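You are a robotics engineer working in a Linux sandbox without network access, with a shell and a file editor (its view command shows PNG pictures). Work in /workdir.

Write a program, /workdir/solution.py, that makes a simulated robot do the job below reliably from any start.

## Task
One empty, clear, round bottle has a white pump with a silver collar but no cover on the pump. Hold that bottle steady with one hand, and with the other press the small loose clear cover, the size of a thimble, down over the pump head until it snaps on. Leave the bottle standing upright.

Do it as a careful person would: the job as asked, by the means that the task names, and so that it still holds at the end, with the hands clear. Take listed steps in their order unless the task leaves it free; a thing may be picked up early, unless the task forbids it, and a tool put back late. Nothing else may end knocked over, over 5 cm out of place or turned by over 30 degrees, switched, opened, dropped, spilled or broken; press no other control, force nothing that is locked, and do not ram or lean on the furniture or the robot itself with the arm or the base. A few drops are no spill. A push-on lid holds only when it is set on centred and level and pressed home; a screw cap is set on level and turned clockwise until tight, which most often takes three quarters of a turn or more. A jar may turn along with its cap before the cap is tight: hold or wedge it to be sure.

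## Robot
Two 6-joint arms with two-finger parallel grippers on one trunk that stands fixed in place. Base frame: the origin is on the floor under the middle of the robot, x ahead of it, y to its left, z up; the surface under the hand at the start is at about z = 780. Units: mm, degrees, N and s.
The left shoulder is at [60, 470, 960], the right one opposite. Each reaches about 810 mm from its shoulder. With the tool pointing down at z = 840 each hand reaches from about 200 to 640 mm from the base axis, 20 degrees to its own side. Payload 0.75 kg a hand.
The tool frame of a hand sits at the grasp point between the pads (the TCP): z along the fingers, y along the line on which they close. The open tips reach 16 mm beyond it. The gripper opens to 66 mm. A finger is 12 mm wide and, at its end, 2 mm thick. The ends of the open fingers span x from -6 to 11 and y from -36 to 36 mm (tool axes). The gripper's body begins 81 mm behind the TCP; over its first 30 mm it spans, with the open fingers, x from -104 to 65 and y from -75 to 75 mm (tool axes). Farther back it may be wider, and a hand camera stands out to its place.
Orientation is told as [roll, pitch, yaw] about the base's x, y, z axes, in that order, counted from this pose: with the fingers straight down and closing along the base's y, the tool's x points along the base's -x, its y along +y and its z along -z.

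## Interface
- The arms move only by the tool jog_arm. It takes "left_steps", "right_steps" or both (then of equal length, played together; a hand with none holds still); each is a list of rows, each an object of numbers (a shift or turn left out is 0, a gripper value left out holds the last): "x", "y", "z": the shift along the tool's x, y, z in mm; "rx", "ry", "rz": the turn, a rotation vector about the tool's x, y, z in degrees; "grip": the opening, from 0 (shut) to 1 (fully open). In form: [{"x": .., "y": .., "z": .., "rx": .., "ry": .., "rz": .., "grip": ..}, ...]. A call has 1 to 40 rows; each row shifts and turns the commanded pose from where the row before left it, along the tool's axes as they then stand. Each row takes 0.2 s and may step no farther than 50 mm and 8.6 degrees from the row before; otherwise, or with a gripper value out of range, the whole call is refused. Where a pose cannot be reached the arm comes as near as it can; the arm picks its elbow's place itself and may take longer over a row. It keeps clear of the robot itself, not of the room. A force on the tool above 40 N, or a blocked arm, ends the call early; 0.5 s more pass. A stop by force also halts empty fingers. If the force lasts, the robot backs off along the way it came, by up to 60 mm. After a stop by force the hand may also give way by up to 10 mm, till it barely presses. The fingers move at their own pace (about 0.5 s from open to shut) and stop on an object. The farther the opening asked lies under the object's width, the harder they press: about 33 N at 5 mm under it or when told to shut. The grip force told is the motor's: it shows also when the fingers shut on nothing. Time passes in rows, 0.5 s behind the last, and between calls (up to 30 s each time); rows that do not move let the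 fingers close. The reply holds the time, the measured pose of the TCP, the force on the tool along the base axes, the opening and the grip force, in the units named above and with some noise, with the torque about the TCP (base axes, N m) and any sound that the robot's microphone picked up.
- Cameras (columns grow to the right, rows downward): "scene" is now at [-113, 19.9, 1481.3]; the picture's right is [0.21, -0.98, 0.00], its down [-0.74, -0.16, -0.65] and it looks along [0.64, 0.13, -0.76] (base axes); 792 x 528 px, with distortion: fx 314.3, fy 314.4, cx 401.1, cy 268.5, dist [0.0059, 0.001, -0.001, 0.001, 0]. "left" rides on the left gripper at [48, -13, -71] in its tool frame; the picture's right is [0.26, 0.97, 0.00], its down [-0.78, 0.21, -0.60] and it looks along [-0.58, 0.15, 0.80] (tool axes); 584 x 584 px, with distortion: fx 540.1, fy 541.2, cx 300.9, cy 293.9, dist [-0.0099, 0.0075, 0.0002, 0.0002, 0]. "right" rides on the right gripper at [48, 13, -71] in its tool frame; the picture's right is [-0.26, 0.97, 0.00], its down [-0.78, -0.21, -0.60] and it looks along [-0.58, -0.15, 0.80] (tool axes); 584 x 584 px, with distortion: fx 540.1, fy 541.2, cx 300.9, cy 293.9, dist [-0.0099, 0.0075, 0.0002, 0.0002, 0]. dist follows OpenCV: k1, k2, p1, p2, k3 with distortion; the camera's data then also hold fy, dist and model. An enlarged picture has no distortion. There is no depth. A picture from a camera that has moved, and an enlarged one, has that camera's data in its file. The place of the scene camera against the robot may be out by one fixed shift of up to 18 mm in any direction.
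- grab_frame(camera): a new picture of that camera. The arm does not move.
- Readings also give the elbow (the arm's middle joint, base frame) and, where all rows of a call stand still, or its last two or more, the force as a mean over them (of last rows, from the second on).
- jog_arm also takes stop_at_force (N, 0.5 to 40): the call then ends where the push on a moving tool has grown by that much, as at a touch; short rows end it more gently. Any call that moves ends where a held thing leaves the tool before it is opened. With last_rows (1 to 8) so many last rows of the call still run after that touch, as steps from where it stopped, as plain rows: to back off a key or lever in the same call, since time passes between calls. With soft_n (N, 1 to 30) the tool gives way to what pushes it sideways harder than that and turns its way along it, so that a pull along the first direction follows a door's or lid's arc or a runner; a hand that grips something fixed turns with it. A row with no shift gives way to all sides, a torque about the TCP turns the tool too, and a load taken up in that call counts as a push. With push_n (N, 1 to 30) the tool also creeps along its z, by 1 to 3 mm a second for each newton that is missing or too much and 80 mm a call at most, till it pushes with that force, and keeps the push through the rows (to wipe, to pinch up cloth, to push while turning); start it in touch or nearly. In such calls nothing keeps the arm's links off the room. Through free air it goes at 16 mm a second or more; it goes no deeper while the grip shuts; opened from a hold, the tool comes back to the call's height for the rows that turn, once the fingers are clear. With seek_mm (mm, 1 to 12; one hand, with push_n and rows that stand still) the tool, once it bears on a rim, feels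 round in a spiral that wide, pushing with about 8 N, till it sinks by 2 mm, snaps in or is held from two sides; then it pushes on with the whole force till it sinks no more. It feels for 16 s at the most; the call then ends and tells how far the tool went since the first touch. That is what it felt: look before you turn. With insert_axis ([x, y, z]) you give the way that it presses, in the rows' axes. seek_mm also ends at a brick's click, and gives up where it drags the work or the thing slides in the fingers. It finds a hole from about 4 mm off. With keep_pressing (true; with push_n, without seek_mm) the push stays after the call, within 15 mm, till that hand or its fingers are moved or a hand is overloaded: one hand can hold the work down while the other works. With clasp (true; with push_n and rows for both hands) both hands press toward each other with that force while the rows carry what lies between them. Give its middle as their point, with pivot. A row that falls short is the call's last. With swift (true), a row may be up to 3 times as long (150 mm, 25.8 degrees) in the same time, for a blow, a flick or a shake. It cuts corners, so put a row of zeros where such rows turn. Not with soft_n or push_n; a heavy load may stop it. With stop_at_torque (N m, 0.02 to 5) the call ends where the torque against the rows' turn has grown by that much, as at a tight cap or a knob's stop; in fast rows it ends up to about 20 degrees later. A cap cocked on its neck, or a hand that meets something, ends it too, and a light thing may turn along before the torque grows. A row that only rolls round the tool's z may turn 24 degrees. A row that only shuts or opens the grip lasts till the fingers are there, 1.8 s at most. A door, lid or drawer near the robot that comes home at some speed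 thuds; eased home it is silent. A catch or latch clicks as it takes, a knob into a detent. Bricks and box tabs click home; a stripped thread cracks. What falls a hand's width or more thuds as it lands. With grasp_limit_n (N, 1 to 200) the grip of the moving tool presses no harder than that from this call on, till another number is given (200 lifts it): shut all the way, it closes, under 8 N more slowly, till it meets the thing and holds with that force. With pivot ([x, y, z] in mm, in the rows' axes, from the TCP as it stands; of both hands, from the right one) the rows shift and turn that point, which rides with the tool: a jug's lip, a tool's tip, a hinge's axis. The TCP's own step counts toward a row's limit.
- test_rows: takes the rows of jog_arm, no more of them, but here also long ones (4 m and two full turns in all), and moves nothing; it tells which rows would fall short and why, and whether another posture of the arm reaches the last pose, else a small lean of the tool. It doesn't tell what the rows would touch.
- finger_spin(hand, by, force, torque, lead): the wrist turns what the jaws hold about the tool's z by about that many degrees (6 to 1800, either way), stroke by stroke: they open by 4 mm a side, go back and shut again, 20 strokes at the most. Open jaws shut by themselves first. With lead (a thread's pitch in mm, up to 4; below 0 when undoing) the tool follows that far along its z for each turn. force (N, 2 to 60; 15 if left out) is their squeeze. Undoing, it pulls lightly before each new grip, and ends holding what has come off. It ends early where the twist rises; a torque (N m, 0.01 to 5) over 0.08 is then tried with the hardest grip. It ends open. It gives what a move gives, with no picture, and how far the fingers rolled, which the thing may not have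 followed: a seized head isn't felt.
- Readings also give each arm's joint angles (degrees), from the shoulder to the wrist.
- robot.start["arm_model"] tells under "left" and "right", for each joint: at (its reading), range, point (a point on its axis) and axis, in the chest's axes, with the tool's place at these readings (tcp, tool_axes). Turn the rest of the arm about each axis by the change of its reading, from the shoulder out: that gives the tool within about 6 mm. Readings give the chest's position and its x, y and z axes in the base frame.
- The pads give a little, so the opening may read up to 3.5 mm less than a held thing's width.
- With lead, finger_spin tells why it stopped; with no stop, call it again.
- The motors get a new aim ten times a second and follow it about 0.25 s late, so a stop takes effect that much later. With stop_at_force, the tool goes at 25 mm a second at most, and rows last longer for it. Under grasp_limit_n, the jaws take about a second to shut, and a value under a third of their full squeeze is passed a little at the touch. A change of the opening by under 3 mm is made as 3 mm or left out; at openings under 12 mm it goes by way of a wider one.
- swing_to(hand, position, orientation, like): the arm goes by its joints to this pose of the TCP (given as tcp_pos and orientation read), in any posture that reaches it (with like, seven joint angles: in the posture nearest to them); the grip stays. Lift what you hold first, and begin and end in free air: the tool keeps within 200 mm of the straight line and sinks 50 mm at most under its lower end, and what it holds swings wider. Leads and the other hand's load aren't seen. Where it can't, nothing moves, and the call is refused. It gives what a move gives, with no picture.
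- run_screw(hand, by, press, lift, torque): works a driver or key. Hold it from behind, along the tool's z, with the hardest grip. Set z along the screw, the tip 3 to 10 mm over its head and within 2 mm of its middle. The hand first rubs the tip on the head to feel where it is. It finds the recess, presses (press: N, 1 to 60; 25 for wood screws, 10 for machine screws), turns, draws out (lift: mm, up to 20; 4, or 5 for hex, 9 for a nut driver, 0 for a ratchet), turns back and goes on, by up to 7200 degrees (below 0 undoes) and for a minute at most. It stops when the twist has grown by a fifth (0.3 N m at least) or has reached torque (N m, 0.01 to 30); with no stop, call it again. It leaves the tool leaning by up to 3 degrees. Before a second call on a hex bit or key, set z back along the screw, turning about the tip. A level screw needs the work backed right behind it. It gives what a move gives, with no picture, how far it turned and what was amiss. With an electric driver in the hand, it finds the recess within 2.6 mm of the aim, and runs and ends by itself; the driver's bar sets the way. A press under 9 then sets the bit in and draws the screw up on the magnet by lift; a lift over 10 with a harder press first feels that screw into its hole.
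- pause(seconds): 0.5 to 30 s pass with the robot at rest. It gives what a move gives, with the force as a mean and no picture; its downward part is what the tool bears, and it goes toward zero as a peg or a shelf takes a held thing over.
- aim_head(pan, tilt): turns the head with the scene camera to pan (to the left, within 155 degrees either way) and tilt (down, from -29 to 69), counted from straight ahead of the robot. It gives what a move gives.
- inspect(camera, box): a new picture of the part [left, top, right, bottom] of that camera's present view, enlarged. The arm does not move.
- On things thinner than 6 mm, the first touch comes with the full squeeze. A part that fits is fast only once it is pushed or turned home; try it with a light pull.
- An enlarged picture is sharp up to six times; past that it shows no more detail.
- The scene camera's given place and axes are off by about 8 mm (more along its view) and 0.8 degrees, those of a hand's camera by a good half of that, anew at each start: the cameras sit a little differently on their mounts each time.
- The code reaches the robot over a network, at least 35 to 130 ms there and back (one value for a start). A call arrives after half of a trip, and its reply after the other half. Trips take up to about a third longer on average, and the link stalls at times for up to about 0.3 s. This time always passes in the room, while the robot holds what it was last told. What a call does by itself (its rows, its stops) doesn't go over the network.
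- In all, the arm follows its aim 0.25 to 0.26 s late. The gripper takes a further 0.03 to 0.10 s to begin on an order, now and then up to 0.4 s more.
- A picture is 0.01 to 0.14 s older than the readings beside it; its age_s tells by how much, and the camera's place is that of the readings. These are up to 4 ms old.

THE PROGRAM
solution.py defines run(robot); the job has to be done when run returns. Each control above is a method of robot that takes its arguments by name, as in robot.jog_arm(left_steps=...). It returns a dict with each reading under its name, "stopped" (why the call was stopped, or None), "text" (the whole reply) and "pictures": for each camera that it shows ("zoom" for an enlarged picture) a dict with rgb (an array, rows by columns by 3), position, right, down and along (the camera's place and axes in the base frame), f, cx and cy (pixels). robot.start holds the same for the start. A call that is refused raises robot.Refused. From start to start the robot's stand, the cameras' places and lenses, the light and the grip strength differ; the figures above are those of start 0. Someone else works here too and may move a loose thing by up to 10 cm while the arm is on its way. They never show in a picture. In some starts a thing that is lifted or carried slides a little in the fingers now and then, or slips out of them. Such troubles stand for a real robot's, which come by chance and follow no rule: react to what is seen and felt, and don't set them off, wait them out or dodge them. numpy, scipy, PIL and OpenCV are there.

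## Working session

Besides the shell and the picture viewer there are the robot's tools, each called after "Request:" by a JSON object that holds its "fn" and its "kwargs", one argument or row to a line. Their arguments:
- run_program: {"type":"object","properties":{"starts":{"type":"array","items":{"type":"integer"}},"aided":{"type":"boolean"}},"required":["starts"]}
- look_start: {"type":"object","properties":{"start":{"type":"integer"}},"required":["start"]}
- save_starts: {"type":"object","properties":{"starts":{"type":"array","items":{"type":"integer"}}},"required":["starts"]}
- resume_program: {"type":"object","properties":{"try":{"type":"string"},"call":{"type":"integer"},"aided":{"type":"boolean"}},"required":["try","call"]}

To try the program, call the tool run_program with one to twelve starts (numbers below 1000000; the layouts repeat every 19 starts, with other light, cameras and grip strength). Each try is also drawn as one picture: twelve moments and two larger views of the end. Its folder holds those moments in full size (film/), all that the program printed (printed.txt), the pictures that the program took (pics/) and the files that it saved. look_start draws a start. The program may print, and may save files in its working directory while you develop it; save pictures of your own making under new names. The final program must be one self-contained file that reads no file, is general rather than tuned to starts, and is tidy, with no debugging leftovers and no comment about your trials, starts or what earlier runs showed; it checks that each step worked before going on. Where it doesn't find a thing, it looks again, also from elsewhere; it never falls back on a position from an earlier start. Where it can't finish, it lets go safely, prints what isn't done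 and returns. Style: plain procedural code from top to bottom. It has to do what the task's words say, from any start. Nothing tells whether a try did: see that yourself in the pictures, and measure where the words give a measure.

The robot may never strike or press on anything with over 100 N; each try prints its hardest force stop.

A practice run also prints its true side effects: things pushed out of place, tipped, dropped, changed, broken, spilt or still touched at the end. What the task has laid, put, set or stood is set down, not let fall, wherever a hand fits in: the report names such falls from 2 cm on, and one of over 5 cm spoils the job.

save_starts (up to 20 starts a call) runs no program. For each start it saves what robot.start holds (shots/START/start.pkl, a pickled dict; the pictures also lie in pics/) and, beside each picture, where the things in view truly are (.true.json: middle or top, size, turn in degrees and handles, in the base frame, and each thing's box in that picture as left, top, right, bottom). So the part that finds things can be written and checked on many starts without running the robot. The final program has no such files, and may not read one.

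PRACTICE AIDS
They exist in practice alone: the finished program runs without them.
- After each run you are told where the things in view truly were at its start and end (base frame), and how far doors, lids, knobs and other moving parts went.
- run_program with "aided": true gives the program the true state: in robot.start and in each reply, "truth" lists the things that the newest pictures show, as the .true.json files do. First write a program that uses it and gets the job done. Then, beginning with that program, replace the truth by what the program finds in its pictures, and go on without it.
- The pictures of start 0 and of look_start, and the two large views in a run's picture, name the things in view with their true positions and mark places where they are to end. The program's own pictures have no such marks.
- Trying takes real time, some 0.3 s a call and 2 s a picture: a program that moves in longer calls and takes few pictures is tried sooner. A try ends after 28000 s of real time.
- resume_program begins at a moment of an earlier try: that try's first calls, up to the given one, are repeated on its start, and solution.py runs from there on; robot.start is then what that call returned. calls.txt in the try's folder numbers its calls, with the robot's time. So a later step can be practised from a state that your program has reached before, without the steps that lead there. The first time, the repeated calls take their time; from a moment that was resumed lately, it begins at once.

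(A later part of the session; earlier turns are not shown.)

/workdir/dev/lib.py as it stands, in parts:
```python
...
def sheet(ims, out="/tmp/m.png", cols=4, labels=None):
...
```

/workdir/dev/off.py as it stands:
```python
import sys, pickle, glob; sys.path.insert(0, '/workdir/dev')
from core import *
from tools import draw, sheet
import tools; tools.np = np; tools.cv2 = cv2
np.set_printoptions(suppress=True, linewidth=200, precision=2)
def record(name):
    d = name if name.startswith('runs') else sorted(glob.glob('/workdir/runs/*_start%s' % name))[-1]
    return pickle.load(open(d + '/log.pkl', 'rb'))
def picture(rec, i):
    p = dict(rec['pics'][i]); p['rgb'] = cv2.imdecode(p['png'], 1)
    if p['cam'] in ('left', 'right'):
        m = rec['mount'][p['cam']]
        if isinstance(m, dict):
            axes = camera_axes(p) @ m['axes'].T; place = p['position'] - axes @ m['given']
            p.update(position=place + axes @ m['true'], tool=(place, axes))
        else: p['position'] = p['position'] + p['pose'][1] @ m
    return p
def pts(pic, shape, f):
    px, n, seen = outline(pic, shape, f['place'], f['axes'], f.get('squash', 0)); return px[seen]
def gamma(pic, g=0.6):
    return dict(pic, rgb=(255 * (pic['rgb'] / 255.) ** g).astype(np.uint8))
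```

Request:
{"fn": "run_program", "kwargs": {
  "starts": [7,8,9,10,11,12,13,14,15,16,17,18],
  "aided": true
}}

```text
start 7: the program ran to its end; ended at 31 s after 27 calls; force stops 0; side effects: none; picture: runs/011_start7/film.png
truly, at the start (base frame, mm): round bottle middle [500.0, -20.0, 843.0], turned -90.0 degrees; treatment pump middle [500.0, -20.0, 853.0], turned -90.0 degrees; clear round bottle pump head middle [500.0, -20.0, 925.0], slid to -0.0 (shut 0.0, open 5.0); overcap middle [340.0, -50.0, 794.0], turned -90.0 degrees; round bottle middle [517.0, 161.0, 799.0], turned 2.0 degrees; round bottle middle [555.0, 161.0, 799.0], turned 2.0 degrees; round bottle middle [593.0, 162.0, 799.0], turned 1.0 degrees; round bottle middle [630.0, 164.0, 799.0], turned -179.0 degrees; overcap middle [503.0, 485.0, 914.0], turned -78.0 degrees; clear square bottle pump head middle [503.0, 485.0, 916.0], slid to -0.0 (shut 0.0, open 5.0); short treatment pump middle [503.0, 485.0, 848.0], turned -78.0 degrees
truly, at the end (base frame, mm): round bottle middle [500.0, -20.0, 843.0], turned -90.0 degrees; treatment pump middle [500.0, -20.0, 853.0], turned -90.0 degrees; overcap middle [340.0, -50.0, 794.0], turned -90.0 degrees; clear round bottle pump head middle [500.0, -20.0, 925.0], slid to -0.0 (shut 0.0, open 5.0); round bottle middle [517.0, 161.0, 799.0], turned 2.0 degrees; square bottle middle [503.0, 485.0, 838.0], turned -78.0 degrees; round bottle middle [555.0, 161.0, 799.0], turned 2.0 degrees; round bottle middle [593.0, 162.0, 799.0], turned 1.0 degrees; slim bottle middle [595.0, 460.0, 854.0], turned -90.0 degrees; round bottle middle [630.0, 164.0, 799.0], turned -179.0 degrees; drip tray middle [575.0, -345.0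, 791.0], turned -90.0 degrees; overcap middle [590.0, 595.0, 946.0], turned -90.0 degrees; brown slim bottle pump head middle [590.0, 595.0, 948.0], slid to -0.0 (shut 0.0, open 5.0)
truly, parts that move: clear round bottle pump head slides from 0 (shut) to 5 (open) mm: -0 at the start, -0 to -0 on the way, -0 at the end; clear square bottle pump head slides from 0 (shut) to 5 (open) mm: -0 at the start, -0 to -0 on the way, -0 at the end; clear lotion sample bottle pump head slides from 0 (shut) to 5 (open) mm: -0 at the start, -0 to -0 on the way, -0 at the end; brown slim bottle pump head slides from 0 (shut) to 5 (open) mm: -0 at the start, -0 to -0 on the way, -0 at the end
cover not where it was
cover not where it was
cover not where it was
END [340. -50. 794.] 0 [500. -20. 853.] 0 calls 27 pics 9

start 8: the program ran to its end; ended at 31 s after 27 calls; force stops 0; side effects: none; picture: runs/011_start8/film.png
truly, at the start (base frame, mm): round bottle middle [500.0, -70.0, 843.0], turned -90.0 degrees; treatment pump middle [500.0, -70.0, 853.0], turned -90.0 degrees; overcap middle [627.0, -447.0, 927.0], turned -90.0 degrees; clear lotion sample bottle pump head middle [627.0, -447.0, 929.0], slid to -0.0 (shut 0.0, open 5.0); treatment pump middle [627.0, -447.0, 857.0], turned -90.0 degrees; clear round bottle pump head middle [500.0, -70.0, 925.0], slid to -0.0 (shut 0.0, open 5.0); drip tray middle [575.0, -395.0, 791.0], turned -90.0 degrees; lotion sample bottle middle [627.0, -447.0, 846.0], turned -90.0 degrees; overcap middle [340.0, -100.0, 794.0], turned -90.0 degrees; round bottle middle [517.0, 111.0, 799.0], turned 2.0 degrees; round bottle middle [555.0, 111.0, 799.0], turned 2.0 degrees; small beaker middle [615.0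, -575.0, 808.0], turned -105.0 degrees; round bottle middle [593.0, 112.0, 799.0], turned 1.0 degrees; stirring paddle middle [486.0, -660.0, 784.0], turned -87.0 degrees; scale tare key middle [775.0, -420.0, 803.0], slid to -0.0 (shut 0.0, open 2.0); round bottle middle [630.0, 114.0, 799.0], turned -179.0 degrees
truly, at the end (base frame, mm): round bottle middle [500.0, -70.0, 843.0], turned -90.0 degrees; treatment pump middle [500.0, -70.0, 853.0], turned -90.0 degrees; overcap middle [340.0, -100.0, 794.0], turned -90.0 degrees; clear round bottle pump head middle [500.0, -70.0, 925.0], slid to -0.0 (shut 0.0, open 5.0); clear square bottle pump head middle [503.0, 435.0, 916.0], slid to -0.0 (shut 0.0, open 5.0); short treatment pump middle [503.0, 435.0, 848.0], turned -78.0 degrees; square bottle middle [503.0, 435.0, 838.0], turned -78.0 degrees; round bottle middle [517.0, 111.0, 799.0], turned 2.0 degrees; slim bottle middle [595.0, 410.0, 854.0], turned -90.0 degrees; round bottle middle [555.0, 111.0, 799.0], turned 2.0 degrees; slim bottle middle [585.0, 475.0, 854.0], turned -90.0 degrees; round bottle middle [593.0, 112.0, 799.0], turned 1.0 degrees; drip tray middle [575.0, -395.0, 791.0], turned -90.0 degrees; round bottle middle [630.0, 114.0, 799.0], turned -179.0 degrees
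truly, parts that move: clear lotion sample bottle pump head slides from 0 (shut) to 5 (open) mm: -0 at the start, -0 to -0 on the way, -0 at the end; clear round bottle pump head slides from 0 (shut) to 5 (open) mm: -0 at the start, -0 to -0 on the way, -0 at the end; scale tare key slides from 0 (shut) to 2 (open) mm: -0 at the start, -0 to -0 on the way, -0 at the end; clear square bottle pump head slides from 0 (shut) to 5 (open) mm: -0 at the start, -0 to -0 on the way, -0 at the end
cover not where it was
cover not where it was
cover not where it was
END [ 340. -100.  794.] 0 [500. -70. 853.] 0 calls 27 pics 9

start 9: the program ran to its end; ended at 32 s after 27 calls; force stops 0; side effects: none; picture: runs/011_start9/film.png
truly, at the start (base frame, mm): round bottle middle [550.0, -70.0, 843.0], turned -90.0 degrees; treatment pump middle [550.0, -70.0, 853.0], turned -90.0 degrees; clear round bottle pump head middle [550.0, -70.0, 925.0], slid to -0.0 (shut 0.0, open 5.0); overcap middle [390.0, -100.0, 794.0], turned -90.0 degrees; round bottle middle [567.0, 111.0, 799.0], turned 2.0 degrees; round bottle middle [605.0, 111.0, 799.0], turned 2.0 degrees
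truly, at the end (base frame, mm): round bottle middle [550.0, -70.0, 843.0], turned -90.0 degrees; treatment pump middle [550.0, -70.0, 853.0], turned -90.0 degrees; overcap middle [390.0, -100.0, 794.0], turned -90.0 degrees; clear round bottle pump head middle [550.0, -70.0, 925.0], slid to -0.0 (shut 0.0, open 5.0); short treatment pump middle [553.0, 435.0, 848.0], turned -78.0 degrees; round bottle middle [567.0, 111.0, 799.0], turned 2.0 degrees; square bottle middle [553.0, 435.0, 838.0], turned -78.0 degrees; round bottle middle [605.0, 111.0, 799.0], turned 2.0 degrees; round bottle middle [643.0, 112.0, 799.0], turned 1.0 degrees; slim bottle middle [645.0, 410.0, 854.0], turned -90.0 degrees
truly, parts that move: clear round bottle pump head slides from 0 (shut) to 5 (open) mm: -0 at the start, -0 to -0 on the way, -0 at the end; clear square bottle pump head slides from 0 (shut) to 5 (open) mm: -0 at the start, -0 to -0 on the way, -0 at the end; clear lotion sample bottle pump head slides from 0 (shut) to 5 (open) mm: -0 at the start, -0 to -0 on the way, -0 at the end
cover not where it was
cover not where it was
cover not where it was
END [ 390. -100.  794.] 0 [550. -70. 853.] 0 calls 27 pics 9

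start 10: the program ran to its end; ended at 79 s after 78 calls; force stops 0; side effects: none; picture: runs/011_start10/film.png
truly, at the start (base frame, mm): round bottle middle [500.0, -20.0, 843.0], turned -90.0 degrees; treatment pump middle [500.0, -20.0, 853.0], turned -90.0 degrees; clear round bottle pump head middle [500.0, -20.0, 925.0], slid to -0.0 (shut 0.0, open 5.0); overcap middle [340.0, -50.0, 794.0], turned -90.0 degrees; overcap middle [627.0, -397.0, 927.0], turned -90.0 degrees; clear lotion sample bottle pump head middle [627.0, -397.0, 929.0], slid to -0.0 (shut 0.0, open 5.0); treatment pump middle [627.0, -397.0, 857.0], turned -90.0 degrees; drip tray middle [575.0, -345.0, 791.0], turned -90.0 degrees; round bottle middle [517.0, 161.0, 799.0], turned 2.0 degrees; lotion sample bottle middle [627.0, -397.0, 846.0], turned -90.0 degrees; round bottle middle [555.0, 161.0, 799.0], turned 2.0 degrees; round bottle middle [593.0, 162.0, 799.0], turned 1.0 degrees
truly, at the end (base frame, mm): round bottle middle [500.0, -16.0, 843.0], turned -86.0 degrees; treatment pump middle [500.0, -16.0, 853.0], turned -86.0 degrees; overcap middle [500.0, -16.0, 924.0], turned -61.0 degrees; clear round bottle pump head middle [500.0, -16.0, 925.0], slid to -0.0 (shut 0.0, open 5.0); round bottle middle [517.0, 161.0, 799.0], turned 2.0 degrees; round bottle middle [555.0, 161.0, 799.0], turned 2.0 degrees; round bottle middle [593.0, 162.0, 799.0], turned 1.0 degrees; round bottle middle [630.0, 164.0, 799.0], turned -179.0 degrees; drip tray middle [575.0, -345.0, 791.0], turned -90.0 degrees; lotion sample bottle middle [627.0, -397.0, 846.0], turned -90.0 degrees
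truly, parts that move: clear round bottle pump head slides from 0 (shut) to 5 (open) mm: -0 at the start, -0 to -0 on the way, -0 at the end; clear lotion sample bottle pump head slides from 0 (shut) to 5 (open) mm: -0 at the start, -0 to -0 on the way, -0 at the end; clear square bottle pump head slides from 0 (shut) to 5 (open) mm: -0 at the start, -0 to -0 on the way, -0 at the end; scale tare key slides from 0 (shut) to 2 (open) mm: -0 at the start, -0 to -0 on the way, -0 at the end
SLID [-0.7 -0.1  5.1] 4.0 still 0.24 moved 0.66 pic 15
SLID [ 2.   0.2 -4.9] 3.9 still 0.53 moved 0.74 pic 17
  CALL 71 press_cover/bear_down/command STOP None ['heard: snap']
press 16 [0.8, 0.6, 16.4]
RESULT snapped True
END [500. -16. 924.] 0 [500. -16. 853.] 0 calls 78 pics 24

start 11: the program ran to its end; ended at 31 s after 27 calls; force stops 0; side effects: none; picture: runs/011_start11/film.png
truly, at the start (base frame, mm): round bottle middle [500.0, -70.0, 843.0], turned -90.0 degrees; treatment pump middle [500.0, -70.0, 853.0], turned -90.0 degrees; clear round bottle pump head middle [500.0, -70.0, 925.0], slid to -0.0 (shut 0.0, open 5.0); overcap middle [340.0, -100.0, 794.0], turned -90.0 degrees; overcap middle [627.0, -447.0, 927.0], turned -90.0 degrees; clear lotion sample bottle pump head middle [627.0, -447.0, 929.0], slid to -0.0 (shut 0.0, open 5.0); round bottle middle [517.0, 111.0, 799.0], turned 2.0 degrees; treatment pump middle [627.0, -447.0, 857.0], turned -90.0 degrees; drip tray middle [575.0, -395.0, 791.0], turned -90.0 degrees; round bottle middle [555.0, 111.0, 799.0], turned 2.0 degrees; lotion sample bottle middle [627.0, -447.0, 846.0], turned -90.0 degrees; round bottle middle [593.0, 112.0, 799.0], turned 1.0 degrees; overcap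 middle [503.0, 435.0, 914.0], turned -78.0 degrees; clear square bottle pump head middle [503.0, 435.0, 916.0], slid to -0.0 (shut 0.0, open 5.0)
truly, at the end (base frame, mm): round bottle middle [500.0, -70.0, 843.0], turned -90.0 degrees; treatment pump middle [500.0, -70.0, 853.0], turned -90.0 degrees; overcap middle [340.0, -100.0, 794.0], turned -90.0 degrees; clear round bottle pump head middle [500.0, -70.0, 925.0], slid to -0.0 (shut 0.0, open 5.0); clear square bottle pump head middle [503.0, 435.0, 916.0], slid to -0.0 (shut 0.0, open 5.0); short treatment pump middle [503.0, 435.0, 848.0], turned -78.0 degrees; square bottle middle [503.0, 435.0, 838.0], turned -78.0 degrees; round bottle middle [517.0, 111.0, 799.0], turned 2.0 degrees; round bottle middle [555.0, 111.0, 799.0], turned 2.0 degrees; slim bottle middle [585.0, 475.0, 854.0], turned -90.0 degrees; round bottle middle [593.0, 112.0, 799.0], turned 1.0 degrees; round bottle middle [630.0, 114.0, 799.0], turned -179.0 degrees; slim bottle middle [590.0, 545.0, 854.0], turned -90.0 degrees; drip tray middle [575.0, -395.0, 791.0], turned -90.0 degrees
truly, parts that move: clear round bottle pump head slides from 0 (shut) to 5 (open) mm: -0 at the start, -0 to -0 on the way, -0 at the end; clear lotion sample bottle pump head slides from 0 (shut) to 5 (open) mm: -0 at the start, -0 to -0 on the way, -0 at the end; clear square bottle pump head slides from 0 (shut) to 5 (open) mm: -0 at the start, -0 to -0 on the way, -0 at the end
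cover not where it was
cover not where it was
cover not where it was
END [ 340. -100.  794.] 0 [500. -70. 853.] 0 calls 27 pics 9

start 12: the program ran to its end; ended at 83 s after 79 calls; force stops 0; side effects: none; picture: runs/011_start12/film.png
truly, at the start (base frame, mm): round bottle middle [550.0, -70.0, 843.0], turned -90.0 degrees; treatment pump middle [550.0, -70.0, 853.0], turned -90.0 degrees; clear round bottle pump head middle [550.0, -70.0, 925.0], slid to -0.0 (shut 0.0, open 5.0); overcap middle [390.0, -100.0, 794.0], turned -90.0 degrees; round bottle middle [567.0, 111.0, 799.0], turned 2.0 degrees; round bottle middle [605.0, 111.0, 799.0], turned 2.0 degrees
truly, at the end (base frame, mm): round bottle middle [551.0, -68.0, 843.0], turned -89.0 degrees; treatment pump middle [551.0, -68.0, 853.0], turned -89.0 degrees; overcap middle [552.0, -68.0, 924.0], turned -61.0 degrees; clear round bottle pump head middle [552.0, -68.0, 925.0], slid to -0.0 (shut 0.0, open 5.0); round bottle middle [567.0, 111.0, 799.0], turned 2.0 degrees; round bottle middle [605.0, 111.0, 799.0], turned 2.0 degrees; round bottle middle [643.0, 112.0, 799.0], turned 1.0 degrees; round bottle middle [680.0, 114.0, 799.0], turned -179.0 degrees; drip tray middle [625.0, -395.0, 791.0], turned -90.0 degrees; lotion sample bottle middle [677.0, -447.0, 846.0], turned -90.0 degrees
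truly, parts that move: clear round bottle pump head slides from 0 (shut) to 5 (open) mm: -0 at the start, -0 to -0 on the way, -0 at the end; clear square bottle pump head slides from 0 (shut) to 5 (open) mm: -0 at the start, -0 to -0 on the way, -0 at the end; clear lotion sample bottle pump head slides from 0 (shut) to 5 (open) mm: -0 at the start, -0 to -0 on the way, -0 at the end; scale tare key slides from 0 (shut) to 2 (open) mm: -0 at the start, -0 to -0 on the way, -0 at the end
  CALL 72 press_cover/bear_down/command STOP None ['heard: snap']
press 12 [4.4, 4.2, 18.3]
RESULT snapped True
END [552. -68. 924.] 0 [551. -68. 853.] 0 calls 79 pics 24

start 13: the program ran to its end; ended at 31 s after 27 calls; force stops 0; side effects: none; picture: runs/011_start13/film.png
truly, at the start (base frame, mm): round bottle middle [500.0, -20.0, 843.0], turned -90.0 degrees; treatment pump middle [500.0, -20.0, 853.0], turned -90.0 degrees; clear round bottle pump head middle [500.0, -20.0, 925.0], slid to -0.0 (shut 0.0, open 5.0); overcap middle [340.0, -50.0, 794.0], turned -90.0 degrees; round bottle middle [517.0, 161.0, 799.0], turned 2.0 degrees; round bottle middle [555.0, 161.0, 799.0], turned 2.0 degrees; drip tray middle [575.0, -345.0, 791.0], turned -90.0 degrees; treatment pump middle [627.0, -397.0, 857.0], turned -90.0 degrees; round bottle middle [593.0, 162.0, 799.0], turned 1.0 degrees; lotion sample bottle middle [627.0, -397.0, 846.0], turned -90.0 degrees
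truly, at the end (base frame, mm): round bottle middle [500.0, -20.0, 843.0], turned -90.0 degrees; treatment pump middle [500.0, -20.0, 853.0], turned -90.0 degrees; overcap middle [340.0, -50.0, 794.0], turned -90.0 degrees; clear round bottle pump head middle [500.0, -20.0, 925.0], slid to -0.0 (shut 0.0, open 5.0); clear square bottle pump head middle [503.0, 485.0, 916.0], slid to -0.0 (shut 0.0, open 5.0); round bottle middle [517.0, 161.0, 799.0], turned 2.0 degrees; square bottle middle [503.0, 485.0, 838.0], turned -78.0 degrees; round bottle middle [555.0, 161.0, 799.0], turned 2.0 degrees; round bottle middle [593.0, 162.0, 799.0], turned 1.0 degrees; slim bottle middle [595.0, 460.0, 854.0], turned -90.0 degrees; round bottle middle [630.0, 164.0, 799.0], turned -179.0 degrees; drip tray middle [575.0, -345.0, 791.0], turned -90.0 degrees
truly, parts that move: clear round bottle pump head slides from 0 (shut) to 5 (open) mm: -0 at the start, -0 to -0 on the way, -0 at the end; clear square bottle pump head slides from 0 (shut) to 5 (open) mm: -0 at the start, -0 to -0 on the way, -0 at the end
cover not where it was
cover not where it was
cover not where it was
END [340. -50. 794.] 0 [500. -20. 853.] 0 calls 27 pics 9

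start 14: the program ran to its end; ended at 31 s after 27 calls; force stops 0; side effects: none; picture: runs/011_start14/film.png
truly, at the start (base frame, mm): round bottle middle [500.0, -70.0, 843.0], turned -90.0 degrees; treatment pump middle [500.0, -70.0, 853.0], turned -90.0 degrees; clear round bottle pump head middle [500.0, -70.0, 925.0], slid to -0.0 (shut 0.0, open 5.0); overcap middle [340.0, -100.0, 794.0], turned -90.0 degrees; round bottle middle [517.0, 111.0, 799.0], turned 2.0 degrees; overcap middle [627.0, -447.0, 927.0], turned -90.0 degrees; clear lotion sample bottle pump head middle [627.0, -447.0, 929.0], slid to -0.0 (shut 0.0, open 5.0); treatment pump middle [627.0, -447.0, 857.0], turned -90.0 degrees; round bottle middle [555.0, 111.0, 799.0], turned 2.0 degrees; drip tray middle [575.0, -395.0, 791.0], turned -90.0 degrees; round bottle middle [593.0, 112.0, 799.0], turned 1.0 degrees; lotion sample bottle middle [627.0, -447.0, 846.0], turned -90.0 degrees
truly, at the end (base frame, mm): round bottle middle [500.0, -70.0, 843.0], turned -90.0 degrees; treatment pump middle [500.0, -70.0, 853.0], turned -90.0 degrees; overcap middle [340.0, -100.0, 794.0], turned -90.0 degrees; clear round bottle pump head middle [500.0, -70.0, 925.0], slid to -0.0 (shut 0.0, open 5.0); short treatment pump middle [503.0, 435.0, 848.0], turned -78.0 degrees; square bottle middle [503.0, 435.0, 838.0], turned -78.0 degrees; round bottle middle [517.0, 111.0, 799.0], turned 2.0 degrees; slim bottle middle [595.0, 410.0, 854.0], turned -90.0 degrees; round bottle middle [555.0, 111.0, 799.0], turned 2.0 degrees; slim bottle middle [585.0, 475.0, 854.0], turned -90.0 degrees; round bottle middle [593.0, 112.0, 799.0], turned 1.0 degrees; round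 bottle middle [630.0, 114.0, 799.0], turned -179.0 degrees
truly, parts that move: clear round bottle pump head slides from 0 (shut) to 5 (open) mm: -0 at the start, -0 to -0 on the way, -0 at the end; clear lotion sample bottle pump head slides from 0 (shut) to 5 (open) mm: -0 at the start, -0 to -0 on the way, -0 at the end; brown slim bottle pump head slides from 0 (shut) to 5 (open) mm: -0 at the start, -0 to -0 on the way, -0 at the end
cover not where it was
cover not where it was
cover not where it was
END [ 340. -100.  794.] 0 [500. -70. 853.] 0 calls 27 pics 9

start 15: the program ran to its end; ended at 55 s after 49 calls; force stops 0; side effects: pump clear overcap is still touched; picture: runs/011_start15/film.png
truly, at the start (base frame, mm): round bottle middle [500.0, -20.0, 843.0], turned -90.0 degrees; treatment pump middle [500.0, -20.0, 853.0], turned -90.0 degrees; overcap middle [340.0, -50.0, 794.0], turned -90.0 degrees; clear round bottle pump head middle [500.0, -20.0, 925.0], slid to -0.0 (shut 0.0, open 5.0); round bottle middle [517.0, 161.0, 799.0], turned 2.0 degrees; round bottle middle [555.0, 161.0, 799.0], turned 2.0 degrees; round bottle middle [593.0, 162.0, 799.0], turned 1.0 degrees
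truly, at the end (base frame, mm): round bottle middle [500.0, -20.0, 843.0], turned -90.0 degrees; treatment pump middle [500.0, -20.0, 853.0], turned -90.0 degrees; overcap middle [339.0, -107.0, 956.0], turned -88.0 degrees; clear round bottle pump head middle [500.0, -20.0, 925.0], slid to -0.0 (shut 0.0, open 5.0); round bottle middle [517.0, 161.0, 799.0], turned 2.0 degrees; round bottle middle [555.0, 161.0, 799.0], turned 2.0 degrees; drip tray middle [575.0, -345.0, 791.0], turned -90.0 degrees; square bottle middle [503.0, 485.0, 838.0], turned -78.0 degrees; round bottle middle [593.0, 162.0, 799.0], turned 1.0 degrees; clear lotion sample bottle pump head middle [627.0, -397.0, 929.0], slid to -0.0 (shut 0.0, open 5.0); overcap middle [627.0, -397.0, 927.0], turned -90.0 degrees; treatment pump middle [627.0, -397.0, 857.0], turned -90.0 degrees; slim bottle middle [595.0, 460.0, 854.0], turned -90.0 degrees; lotion sample bottle middle [627.0, -397.0, 846.0], turned -90.0 degrees; round bottle middle [630.0, 164.0, 799.0], turned -179.0 degrees
truly, parts that move: clear round bottle pump head slides from 0 (shut) to 5 (open) mm: -0 at the start, -0 to -0 on the way, -0 at the end; clear square bottle pump head slides from 0 (shut) to 5 (open) mm: -0 at the start, -0 to -0 on the way, -0 at the end; clear lotion sample bottle pump head slides from 0 (shut) to 5 (open) mm: -0 at the start, -0 to -0 on the way, -0 at the end
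bottle not where it was
bottle not where it was
bottle not where it was
Traceback (most recent call last):
  File "solution.py", line 671, in run
    _run0(Proxy(robot))
    ~~~~~^^^^^^^^^^^^^^
  File "solution.py", line 573, in run
    pump = set_cover(rig, held, bottle["place"])
                                ~~~~~~^^^^^^^^^
TypeError: 'NoneType' object is not subscriptable

END [ 339. -107.  956.] 0 [500. -20. 853.] 0 calls 49 pics 18

start 16: the program ran to its end; ended at 58 s after 52 calls; force stops 0; side effects: pump clear overcap is still touched; picture: runs/011_start16/film.png
truly, at the start (base frame, mm): round bottle middle [500.0, -70.0, 843.0], turned -90.0 degrees; treatment pump middle [500.0, -70.0, 853.0], turned -90.0 degrees; clear round bottle pump head middle [500.0, -70.0, 925.0], slid to -0.0 (shut 0.0, open 5.0); overcap middle [340.0, -100.0, 794.0], turned -90.0 degrees; round bottle middle [517.0, 111.0, 799.0], turned 2.0 degrees; round bottle middle [555.0, 111.0, 799.0], turned 2.0 degrees; round bottle middle [593.0, 112.0, 799.0], turned 1.0 degrees; round bottle middle [630.0, 114.0, 799.0], turned -179.0 degrees; overcap middle [503.0, 435.0, 914.0], turned -78.0 degrees; clear square bottle pump head middle [503.0, 435.0, 916.0], slid to -0.0 (shut 0.0, open 5.0); short treatment pump middle [503.0, 435.0, 848.0], turned -78.0 degrees
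truly, at the end (base frame, mm): round bottle middle [500.0, -70.0, 843.0], turned -90.0 degrees; treatment pump middle [500.0, -70.0, 853.0], turned -90.0 degrees; overcap middle [334.0, -156.0, 950.0], turned -89.0 degrees; clear round bottle pump head middle [500.0, -70.0, 925.0], slid to -0.0 (shut 0.0, open 5.0); short treatment pump middle [503.0, 435.0, 848.0], turned -78.0 degrees; square bottle middle [503.0, 435.0, 838.0], turned -78.0 degrees; round bottle middle [517.0, 111.0, 799.0], turned 2.0 degrees; drip tray middle [575.0, -395.0, 791.0], turned -90.0 degrees; round bottle middle [555.0, 111.0, 799.0], turned 2.0 degrees; slim bottle middle [595.0, 410.0, 854.0], turned -90.0 degrees; round bottle middle [593.0, 112.0, 799.0], turned 1.0 degrees; slim bottle middle [585.0, 475.0, 854.0], turned -90.0 degrees; clear lotion sample bottle pump head middle [627.0, -447.0, 929.0], slid to -0.0 (shut 0.0, open 5.0); overcap middle [627.0, -447.0, 927.0], turned -90.0 degrees; treatment pump middle [627.0, -447.0, 857.0], turned -90.0 degrees; brown slim bottle pump head middle [590.0, 545.0, 948.0], slid to -0.0 (shut 0.0, open 5.0)
truly, parts that move: clear round bottle pump head slides from 0 (shut) to 5 (open) mm: -0 at the start, -0 to -0 on the way, -0 at the end; clear square bottle pump head slides from 0 (shut) to 5 (open) mm: -0 at the start, -0 to -0 on the way, -0 at the end; brown slim bottle pump head slides from 0 (shut) to 5 (open) mm: -0 at the start, -0 to -0 on the way, -0 at the end; clear lotion sample bottle pump head slides from 0 (shut) to 5 (open) mm: -0 at the start, -0 to -0 on the way, -0 at the end
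bottle not where it was
bottle not where it was
bottle not where it was
Traceback (most recent call last):
  File "solution.py", line 671, in run
    _run0(Proxy(robot))
    ~~~~~^^^^^^^^^^^^^^
  File "solution.py", line 573, in run
    pump = set_cover(rig, held, bottle["place"])
                                ~~~~~~^^^^^^^^^
TypeError: 'NoneType' object is not subscriptable

END [ 334. -156.  950.] 1 [500. -70. 853.] 0 calls 52 pics 19

start 17: the program ran to its end; ended at 77 s after 73 calls; force stops 0; side effects: none; picture: runs/011_start17/film.png
truly, at the start (base frame, mm): round bottle middle [500.0, -70.0, 843.0], turned -90.0 degrees; treatment pump middle [500.0, -70.0, 853.0], turned -90.0 degrees; clear round bottle pump head middle [500.0, -70.0, 925.0], slid to -0.0 (shut 0.0, open 5.0); overcap middle [340.0, -100.0, 794.0], turned -90.0 degrees; round bottle middle [517.0, 111.0, 799.0], turned 2.0 degrees; round bottle middle [555.0, 111.0, 799.0], turned 2.0 degrees; round bottle middle [593.0, 112.0, 799.0], turned 1.0 degrees; round bottle middle [630.0, 114.0, 799.0], turned -179.0 degrees; clear lotion sample bottle pump head middle [627.0, -447.0, 929.0], slid to -0.0 (shut 0.0, open 5.0); drip tray middle [575.0, -395.0, 791.0], turned -90.0 degrees; treatment pump middle [627.0, -447.0, 857.0], turned -90.0 degrees; lotion sample bottle middle [627.0, -447.0, 846.0], turned -90.0 degrees; overcap middle [503.0, 435.0, 914.0], turned -78.0 degrees; clear square bottle pump head middle [503.0, 435.0, 916.0], slid to -0.0 (shut 0.0, open 5.0); short treatment pump middle [503.0, 435.0, 848.0], turned -78.0 degrees; square bottle middle [503.0, 435.0, 838.0], turned -78.0 degrees
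truly, at the end (base frame, mm): round bottle middle [501.0, -70.0, 843.0], turned -86.0 degrees; treatment pump middle [501.0, -70.0, 853.0], turned -86.0 degrees; overcap middle [501.0, -70.0, 924.0], turned -60.0 degrees; clear round bottle pump head middle [501.0, -70.0, 925.0], slid to -0.0 (shut 0.0, open 5.0); round bottle middle [517.0, 111.0, 799.0], turned 2.0 degrees; round bottle middle [555.0, 111.0, 799.0], turned 2.0 degrees; round bottle middle [593.0, 112.0, 799.0], turned 1.0 degrees; round bottle middle [630.0, 114.0, 799.0], turned -179.0 degrees; drip tray middle [575.0, -395.0, 791.0], turned -90.0 degrees; lotion sample bottle middle [627.0, -447.0, 846.0], turned -90.0 degrees
truly, parts that move: clear round bottle pump head slides from 0 (shut) to 5 (open) mm: -0 at the start, -0 to -0 on the way, -0 at the end; clear lotion sample bottle pump head slides from 0 (shut) to 5 (open) mm: -0 at the start, -0 to -0 on the way, -0 at the end; clear square bottle pump head slides from 0 (shut) to 5 (open) mm: -0 at the start, -0 to -0 on the way, -0 at the end
  CALL 66 press_cover/bear_down/command STOP None ['heard: snap']
press 12 [4.7, 4.2, 17.0]
RESULT snapped True
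END [501. -70. 924.] 0 [501. -70. 853.] 0 calls 73 pics 23

start 18: the program ran to its end; ended at 61 s after 51 calls; force stops 0; side effects: pump clear overcap is still touched; picture: runs/011_start18/film.png
truly, at the start (base frame, mm): round bottle middle [500.0, -70.0, 843.0], turned -90.0 degrees; treatment pump middle [500.0, -70.0, 853.0], turned -90.0 degrees; clear round bottle pump head middle [500.0, -70.0, 925.0], slid to -0.0 (shut 0.0, open 5.0); round bottle middle [517.0, 111.0, 799.0], turned 2.0 degrees; overcap middle [340.0, -100.0, 794.0], turned -90.0 degrees; round bottle middle [555.0, 111.0, 799.0], turned 2.0 degrees; round bottle middle [593.0, 112.0, 799.0], turned 1.0 degrees; round bottle middle [630.0, 114.0, 799.0], turned -179.0 degrees; overcap middle [503.0, 435.0, 914.0], turned -78.0 degrees; clear square bottle pump head middle [503.0, 435.0, 916.0], slid to -0.0 (shut 0.0, open 5.0); short treatment pump middle [503.0, 435.0, 848.0], turned -78.0 degrees; square bottle middle [503.0, 435.0, 838.0], turned -78.0 degrees; slim bottle middle [595.0, 410.0, 854.0], turned -90.0 degrees
truly, at the end (base frame, mm): round bottle middle [500.0, -70.0, 843.0], turned -90.0 degrees; treatment pump middle [500.0, -70.0, 853.0], turned -90.0 degrees; overcap middle [342.0, -160.0, 961.0], turned -89.0 degrees; clear round bottle pump head middle [500.0, -70.0, 925.0], slid to -0.0 (shut 0.0, open 5.0); short treatment pump middle [503.0, 435.0, 848.0], turned -78.0 degrees; square bottle middle [503.0, 435.0, 838.0], turned -78.0 degrees; round bottle middle [517.0, 111.0, 799.0], turned 2.0 degrees; drip tray middle [575.0, -395.0, 791.0], turned -90.0 degrees; slim bottle middle [595.0, 410.0, 854.0], turned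 -90.0 degrees; round bottle middle [555.0, 111.0, 799.0], turned 2.0 degrees; clear lotion sample bottle pump head middle [627.0, -447.0, 929.0], slid to -0.0 (shut 0.0, open 5.0); treatment pump middle [627.0, -447.0, 857.0], turned -90.0 degrees; slim bottle middle [585.0, 475.0, 854.0], turned -90.0 degrees; round bottle middle [593.0, 112.0, 799.0], turned 1.0 degrees; lotion sample bottle middle [627.0, -447.0, 846.0], turned -90.0 degrees; round bottle middle [630.0, 114.0, 799.0], turned -179.0 degrees
truly, parts that move: clear round bottle pump head slides from 0 (shut) to 5 (open) mm: -0 at the start, -0 to -0 on the way, -0 at the end; clear square bottle pump head slides from 0 (shut) to 5 (open) mm: -0 at the start, -0 to -0 on the way, -0 at the end; clear lotion sample bottle pump head slides from 0 (shut) to 5 (open) mm: -0 at the start, -0 to -0 on the way, -0 at the end
bottle not where it was
bottle not where it was
bottle not where it was
Traceback (most recent call last):
  File "solution.py", line 671, in run
    _run0(Proxy(robot))
    ~~~~~^^^^^^^^^^^^^^
  File "solution.py", line 573, in run
    pump = set_cover(rig, held, bottle["place"])
                                ~~~~~~^^^^^^^^^
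TypeError: 'NoneType' object is not subscriptable

END [ 342. -160.  961.] 1 [500. -70. 853.] 0 calls 51 pics 20
```

```bash
cd /workdir; for s in 7 8 9 11 13 14; do grep -m1 "pic " runs/011_start$s/trace.txt; done; for s in 15 16 18; do grep  "BOTTLE" runs/011_start$s/trace.txt | head -3; done; python3 - <<'EOF'
import sys; sys.path.insert(0,'/workdir/dev')
from off import *
import core
ims=[];lab=[]
for s,name in (('7','COVER'),('9','COVER'),('15','BOTTLE'),('16','BOTTLE')):
    rec=record(s)
    f=[f for f in rec['fits'] if f[1]==name and f[5]['quality']<0.6][0]
    pic=picture(rec,f[0]); sh=getattr(core,name)
    im=pic['rgb'].copy()
    for P,c in ((pts(pic,sh,f[2]),(0,255,255)),(pts(pic,sh,f[5]),(255,0,0))):
        for p in P: cv2.circle(im,tuple(p.astype(int).tolist()),1,c,-1)
    ims.append(cv2.resize(im,(440,440),interpolation=cv2.INTER_AREA));lab.append((s,f[0]))
sheet(ims,cols=4,labels=lab)
EOF
```

```text
  pic 2 pick_cover COVER: [381.  -61.1 824.3] lean [-1.2 -1.8] sq 0.000 score 0.35 q 0.42
  pic 2 pick_cover COVER: [354.1 -63.1 839.5] lean [-0.7  0.2] sq 0.000 score 0.28 q 0.28
  pic 2 pick_cover COVER: [430.5 -98.4 822.9] lean [2.4 1.7] sq -0.000 score 0.26 q 0.44
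  pic 2 pick_cover COVER: [302.8 -57.9 858.7] lean [ 2.2 -2.8] sq 0.000 score 0.17 q 0.23
  pic 2 pick_cover COVER: [344.6 -37.3 768.9] lean [0. 0.] sq 0.000 score 0.37 q 0.00
  pic 2 pick_cover COVER: [ 374.6 -106.9  765.9] lean [ 0.4 -0.2] sq -0.000 score 0.13 q 0.29
  pic 9 hold_bottle BOTTLE: [488.8 -53.4 950.9] lean [-3.   1.7] sq 0.000 score 0.64 q 0.45
  pic 12 hold_bottle BOTTLE: [488.1 -53.5 950. ] lean [-3.4  1.9] sq 0.000 score 0.64 q 0.42
  pic 15 hold_bottle BOTTLE: [487.5 -52.6 949.8] lean [-2.1  1.2] sq 0.000 score 0.65 q 0.44
  pic 9 hold_bottle BOTTLE: [504.3 -92.8 946.1] lean [-8.3  3.1] sq 0.000 score 0.53 q 0.46
  pic 12 hold_bottle BOTTLE: [506.5 -96.  947.5] lean [-10.    2.5] sq 0.000 score 0.52 q 0.63
  pic 13 hold_bottle BOTTLE: [511.3 -90.7 955.5] lean [-14.7   4.4] sq 0.000 score 0.49 q 0.33
  pic 9 hold_bottle BOTTLE: [486.7 -96.5 944.5] lean [-6.4  2.2] sq 0.000 score 0.64 q 0.63
  pic 10 hold_bottle BOTTLE: [492.4 -93.3 953.7] lean [-6.6  2.1] sq 0.000 score 0.52 q 0.38
  pic 13 hold_bottle BOTTLE: [486.7 -96.3 944.2] lean [-6.1  1.8] sq 0.000 score 0.64 q 0.64
```

View /tmp/m.png

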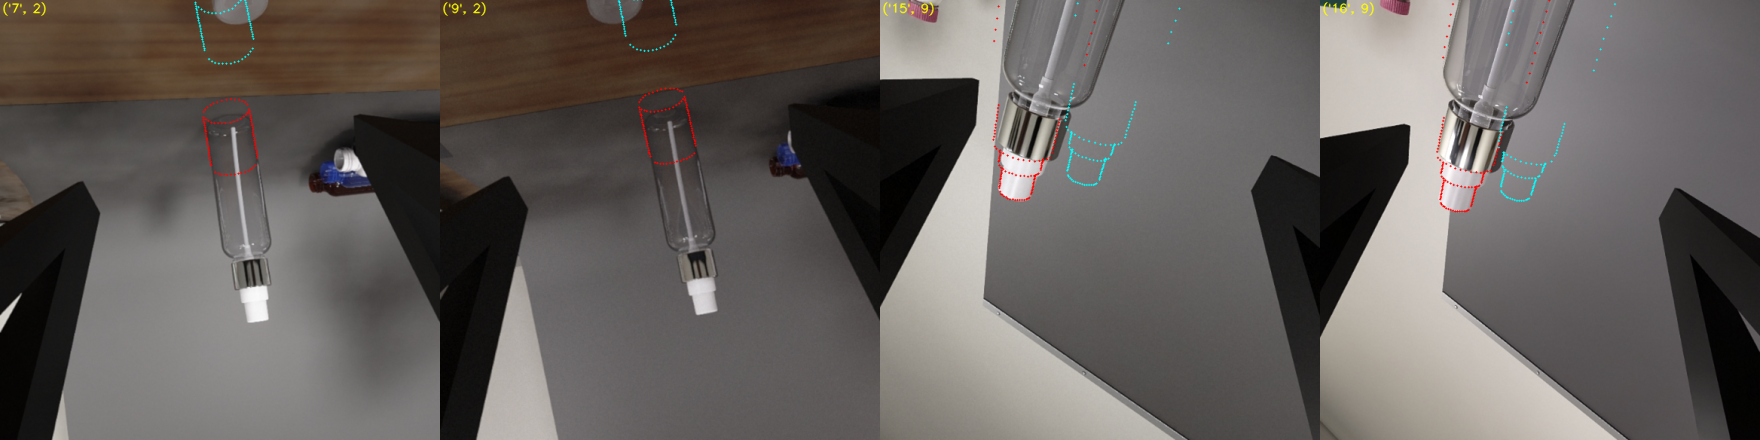

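```bash
cd /workdir/dev && cat p1_head.py p2_motion.py
```

```text
"""Snap the small clear cover onto the pump of the open bottle.

The left hand holds the bottle. The right hand sets the cover over the pump head and
presses it home with its shut fingertips. Lengths are in mm and angles in degrees.
"""
import cv2
import numpy as np
from scipy.spatial.transform import Rotation

UP = np.array([0.0, 0.0, 1.0])
DOWN = np.diag([-1.0, 1.0, -1.0])
TABLE = 780.0
PUMP_HEIGHT = 153.0
COVER_HEIGHT = 27.6

# Round things, about their own z. The pump's origin is the top of its head, the cover's the middle of its rim.
# walls: radius and height at both ends, points. rims: which half, radius, height, fillet, facing, points.
# solids: radius, bottom and top of what hides the outline behind it.
PUMP = {"walls": [(7.69, -1.5, 7.81, -12.5, 14), (9.75, -15, 9.75, -22, 10), (13.36, -25, 13.36, -41, 12)],
        "rims": [("end", 7.69, 0, 1.2, 1, 16), ("end", 9.75, -14.15, 0.4, 1, 14), ("end", 13.36, -23.3, 0.8, 1, 14)],
        "solids": [(8.0, -14, -0.5), (9.95, -23.3, -14.1), (13.55, -43, -23.3)]}
BOTTLE = dict(PUMP, walls=PUMP["walls"] + [(18.4, -66, 18.4, -145, 20)])
COVER = {"walls": [(10.8, 1, 10.59, 25.3, 24)],
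         "rims": [("near", 10.8, 0, 0, -1, 14), ("far", 10.8, 0, 0, -1, 14), ("end", 10.59, COVER_HEIGHT, 1.6, 1, 14)],
         "solids": []}

# Edges of the open fingers in the tool frame: from, to, points.
FINGERS = {"edges": [((-0.5, 33, 15.1), (8.0, 33, 15.1), 12), ((-1.6, 33, 13.6), (-5.0, 33, -6.9), 14),
                     ((9.2, 34.5, 13.6), (11.9, 36.9, 3.1), 10), ((-1.8, -33, 17.2), (6.7, -33, 17.2), 12),
                     ((-2.8, -33, 15.7), (-6.2, -33, -4.8), 14), ((7.9, -35.4, 15.7), (10.7, -37.8, 5.2), 10)]}
PADS = np.array([2.5, 0.0, 3.0])
FINGERTIP = np.array([8.0, 0.0, 16.2])

# Joints in the order of the arm's model: base, shoulder, (none), elbow, forearm roll, wrist, tool roll.
BASE, SHOULDER, WRIST = 0, 1, 5
TRIM_SHARE = np.array([1.0, 1.0, 0.0, 0.1, 0.1, 3.0, 0.0])
STIFFNESS = np.array([4.0, 4.0, np.inf, 6.0, 30.0, 30.0, 30.0])


# ---------------------------------------------------------------- geometry

def unit(v):
    return v / np.linalg.norm(v, axis=-1, keepdims=True)


def yaw(angle):
    return Rotation.from_euler("z", angle, degrees=True).as_matrix()


def turn_between(a, b):
    """The shortest turn that takes direction a to direction b."""
    return Rotation.align_vectors([b], [a])[0].as_matrix()


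def angle_between(a, b):
    return np.degrees(np.arctan2(np.linalg.norm(np.cross(a, b)), a @ b))


def tool_axes(heading, dip):
    """Tool axes with the fingers pointing along heading, dip below level, and closing sideways."""
    return yaw(heading) @ Rotation.from_euler("y", 90 + dip, degrees=True).as_matrix()


def behind(axes):
    """The level direction from the fingers to the wrist."""
    return -unit(axes[:, 2] * [1, 1, 0])


def forward(model, joints, point=(0.0, 0.0, 0.0)):
    """Place of a tool point, the tool's axes and how both move with each joint (per radian)."""
    turn, shift = np.eye(3), np.array(model["chest"], float)
    axes, pivots = [], []
    for axis, pivot, angle in zip(np.array(model["axis"]), np.array(model["point"]), np.subtract(joints, model["at"])):
        axes.append(turn @ axis)
        pivots.append(turn @ pivot + shift)
        step = Rotation.from_rotvec(axis * angle, degrees=True).as_matrix()
        turn, shift = turn @ step, turn @ (pivot - step @ pivot) + shift
    tool = turn @ np.array(model["tool_axes"]).T
    place = turn @ model["tcp"] + shift + tool @ point
    return place, tool, np.vstack([np.cross(axes, place - np.array(pivots)).T, 200 * np.array(axes).T])


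def inverse(model, place, axes, joints):
    """Joint angles for a pose, from a guess, and by how much they miss it."""
    low, high = np.array(model["range"]).T
    for _ in range(60):
        at, tool, jacobian = forward(model, joints)
        miss = np.r_[place - at, 200 * Rotation.from_matrix(axes @ tool.T).as_rotvec()]
        if np.linalg.norm(miss) < 0.03:
            break
        step = np.degrees(jacobian.T @ np.linalg.solve(jacobian @ jacobian.T + 25 * np.eye(6), miss))
        joints = np.clip(joints + step / max(1, np.abs(step).max() / 15), low, high)
    return np.array(joints), np.linalg.norm(miss)


# ---------------------------------------------------------------- moving

def pose(rig, hand):
    """The measured place and axes of a tool."""
    turn = Rotation.from_euler("xyz", rig["now"][hand + "_orientation"], degrees=True)
    return np.array(rig["now"][hand + "_tcp_pos"], float), turn.as_matrix() @ DOWN


def joints_at(rig, hand, place, axes):
    return inverse(rig["model"][hand], place, axes, rig["now"][hand + "_joint angles"])[0]


def gap(rig, hand):
    return rig["now"][hand + "_finger_gap"]


def set_grip(rig, hand, opening, newtons):
    rig["now"] = rig["robot"].jog_arm(**{hand + "_steps": [{"grip": opening}, {}]}, grasp_limit_n=newtons)


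def command(rig, hand, place, axes, pace=30.0):
    """Lead the commanded pose along a straight line, pace mm a row. False if the arm was stopped."""
    start, start_axes = rig["aim"][hand]
    turn = Rotation.from_matrix(start_axes.T @ axes).as_rotvec(degrees=True)
    count = int(np.clip(np.ceil(max(np.linalg.norm(place - start) / pace, np.linalg.norm(turn) / 7)), 1, 40))
    rows = []
    for k in range(count):
        row_axes = start_axes @ Rotation.from_rotvec(turn * k / count, degrees=True).as_matrix()
        values = np.r_[row_axes.T @ (place - start), turn] / count
        rows.append(dict(zip(("x", "y", "z", "rx", "ry", "rz"), values.tolist())))
    rig["now"] = rig["robot"].jog_arm(**{hand + "_steps": rows})
    rig["aim"][hand] = pose(rig, hand) if rig["now"]["stopped"] else (place, axes)
    return not rig["now"]["stopped"]


def turn_joints(rig, hand, step, pace=15.0):
    """Turn the joints by step, taking up the slack that friction leaves in the base and the shoulder."""
    joints = joints_at(rig, hand, *pose(rig, hand))
    lead = joints_at(rig, hand, *rig["aim"][hand]) - joints
    for joint, least, back, ahead in ((BASE, 0.02, -0.08, 0.08), (SHOULDER, 0.12, -1.2, 0.25)):
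        if step[joint] > least:
            lead[joint] = max(lead[joint], ahead)
        elif step[joint] < -least:
            lead[joint] = min(lead[joint], back)
    return command(rig, hand, *forward(rig["model"][hand], joints + step + lead)[:2], pace)


def steer(rig, hand, place, axes, pace=15.0):
    """Bring the measured pose to a pose near by."""
    return turn_joints(rig, hand, joints_at(rig, hand, place, axes) - joints_at(rig, hand, *pose(rig, hand)), pace)


def trim(rig, hand, point, goal, sideways=0.4, upright=1.5, tries=4):
    """Bring a tool point to goal by small turns of the joints that follow best; the tool leans a little."""
    for _ in range(tries):
        place, axes = pose(rig, hand)
        miss = goal - place - axes @ point
        if np.hypot(*miss[:2]) < sideways and abs(miss[2]) < upright:
            break
        jacobian = forward(rig["model"][hand], joints_at(rig, hand, place, axes), point)[2][:3]
        step = TRIM_SHARE * (jacobian.T @ np.linalg.solve(jacobian * TRIM_SHARE @ jacobian.T, miss))
        if not turn_joints(rig, hand, np.degrees(step), 5.0):
            break


def bear_down(rig, hand, newtons):
    """Add to the downward push of a tool that is in touch, without moving or tilting it."""
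    jacobian = forward(rig["model"][hand], joints_at(rig, hand, *pose(rig, hand)), FINGERTIP)[2]
    joints = joints_at(rig, hand, *rig["aim"][hand]) - newtons * jacobian[2] / 1000 / STIFFNESS
    return command(rig, hand, *forward(rig["model"][hand], joints)[:2], 4.0)
```

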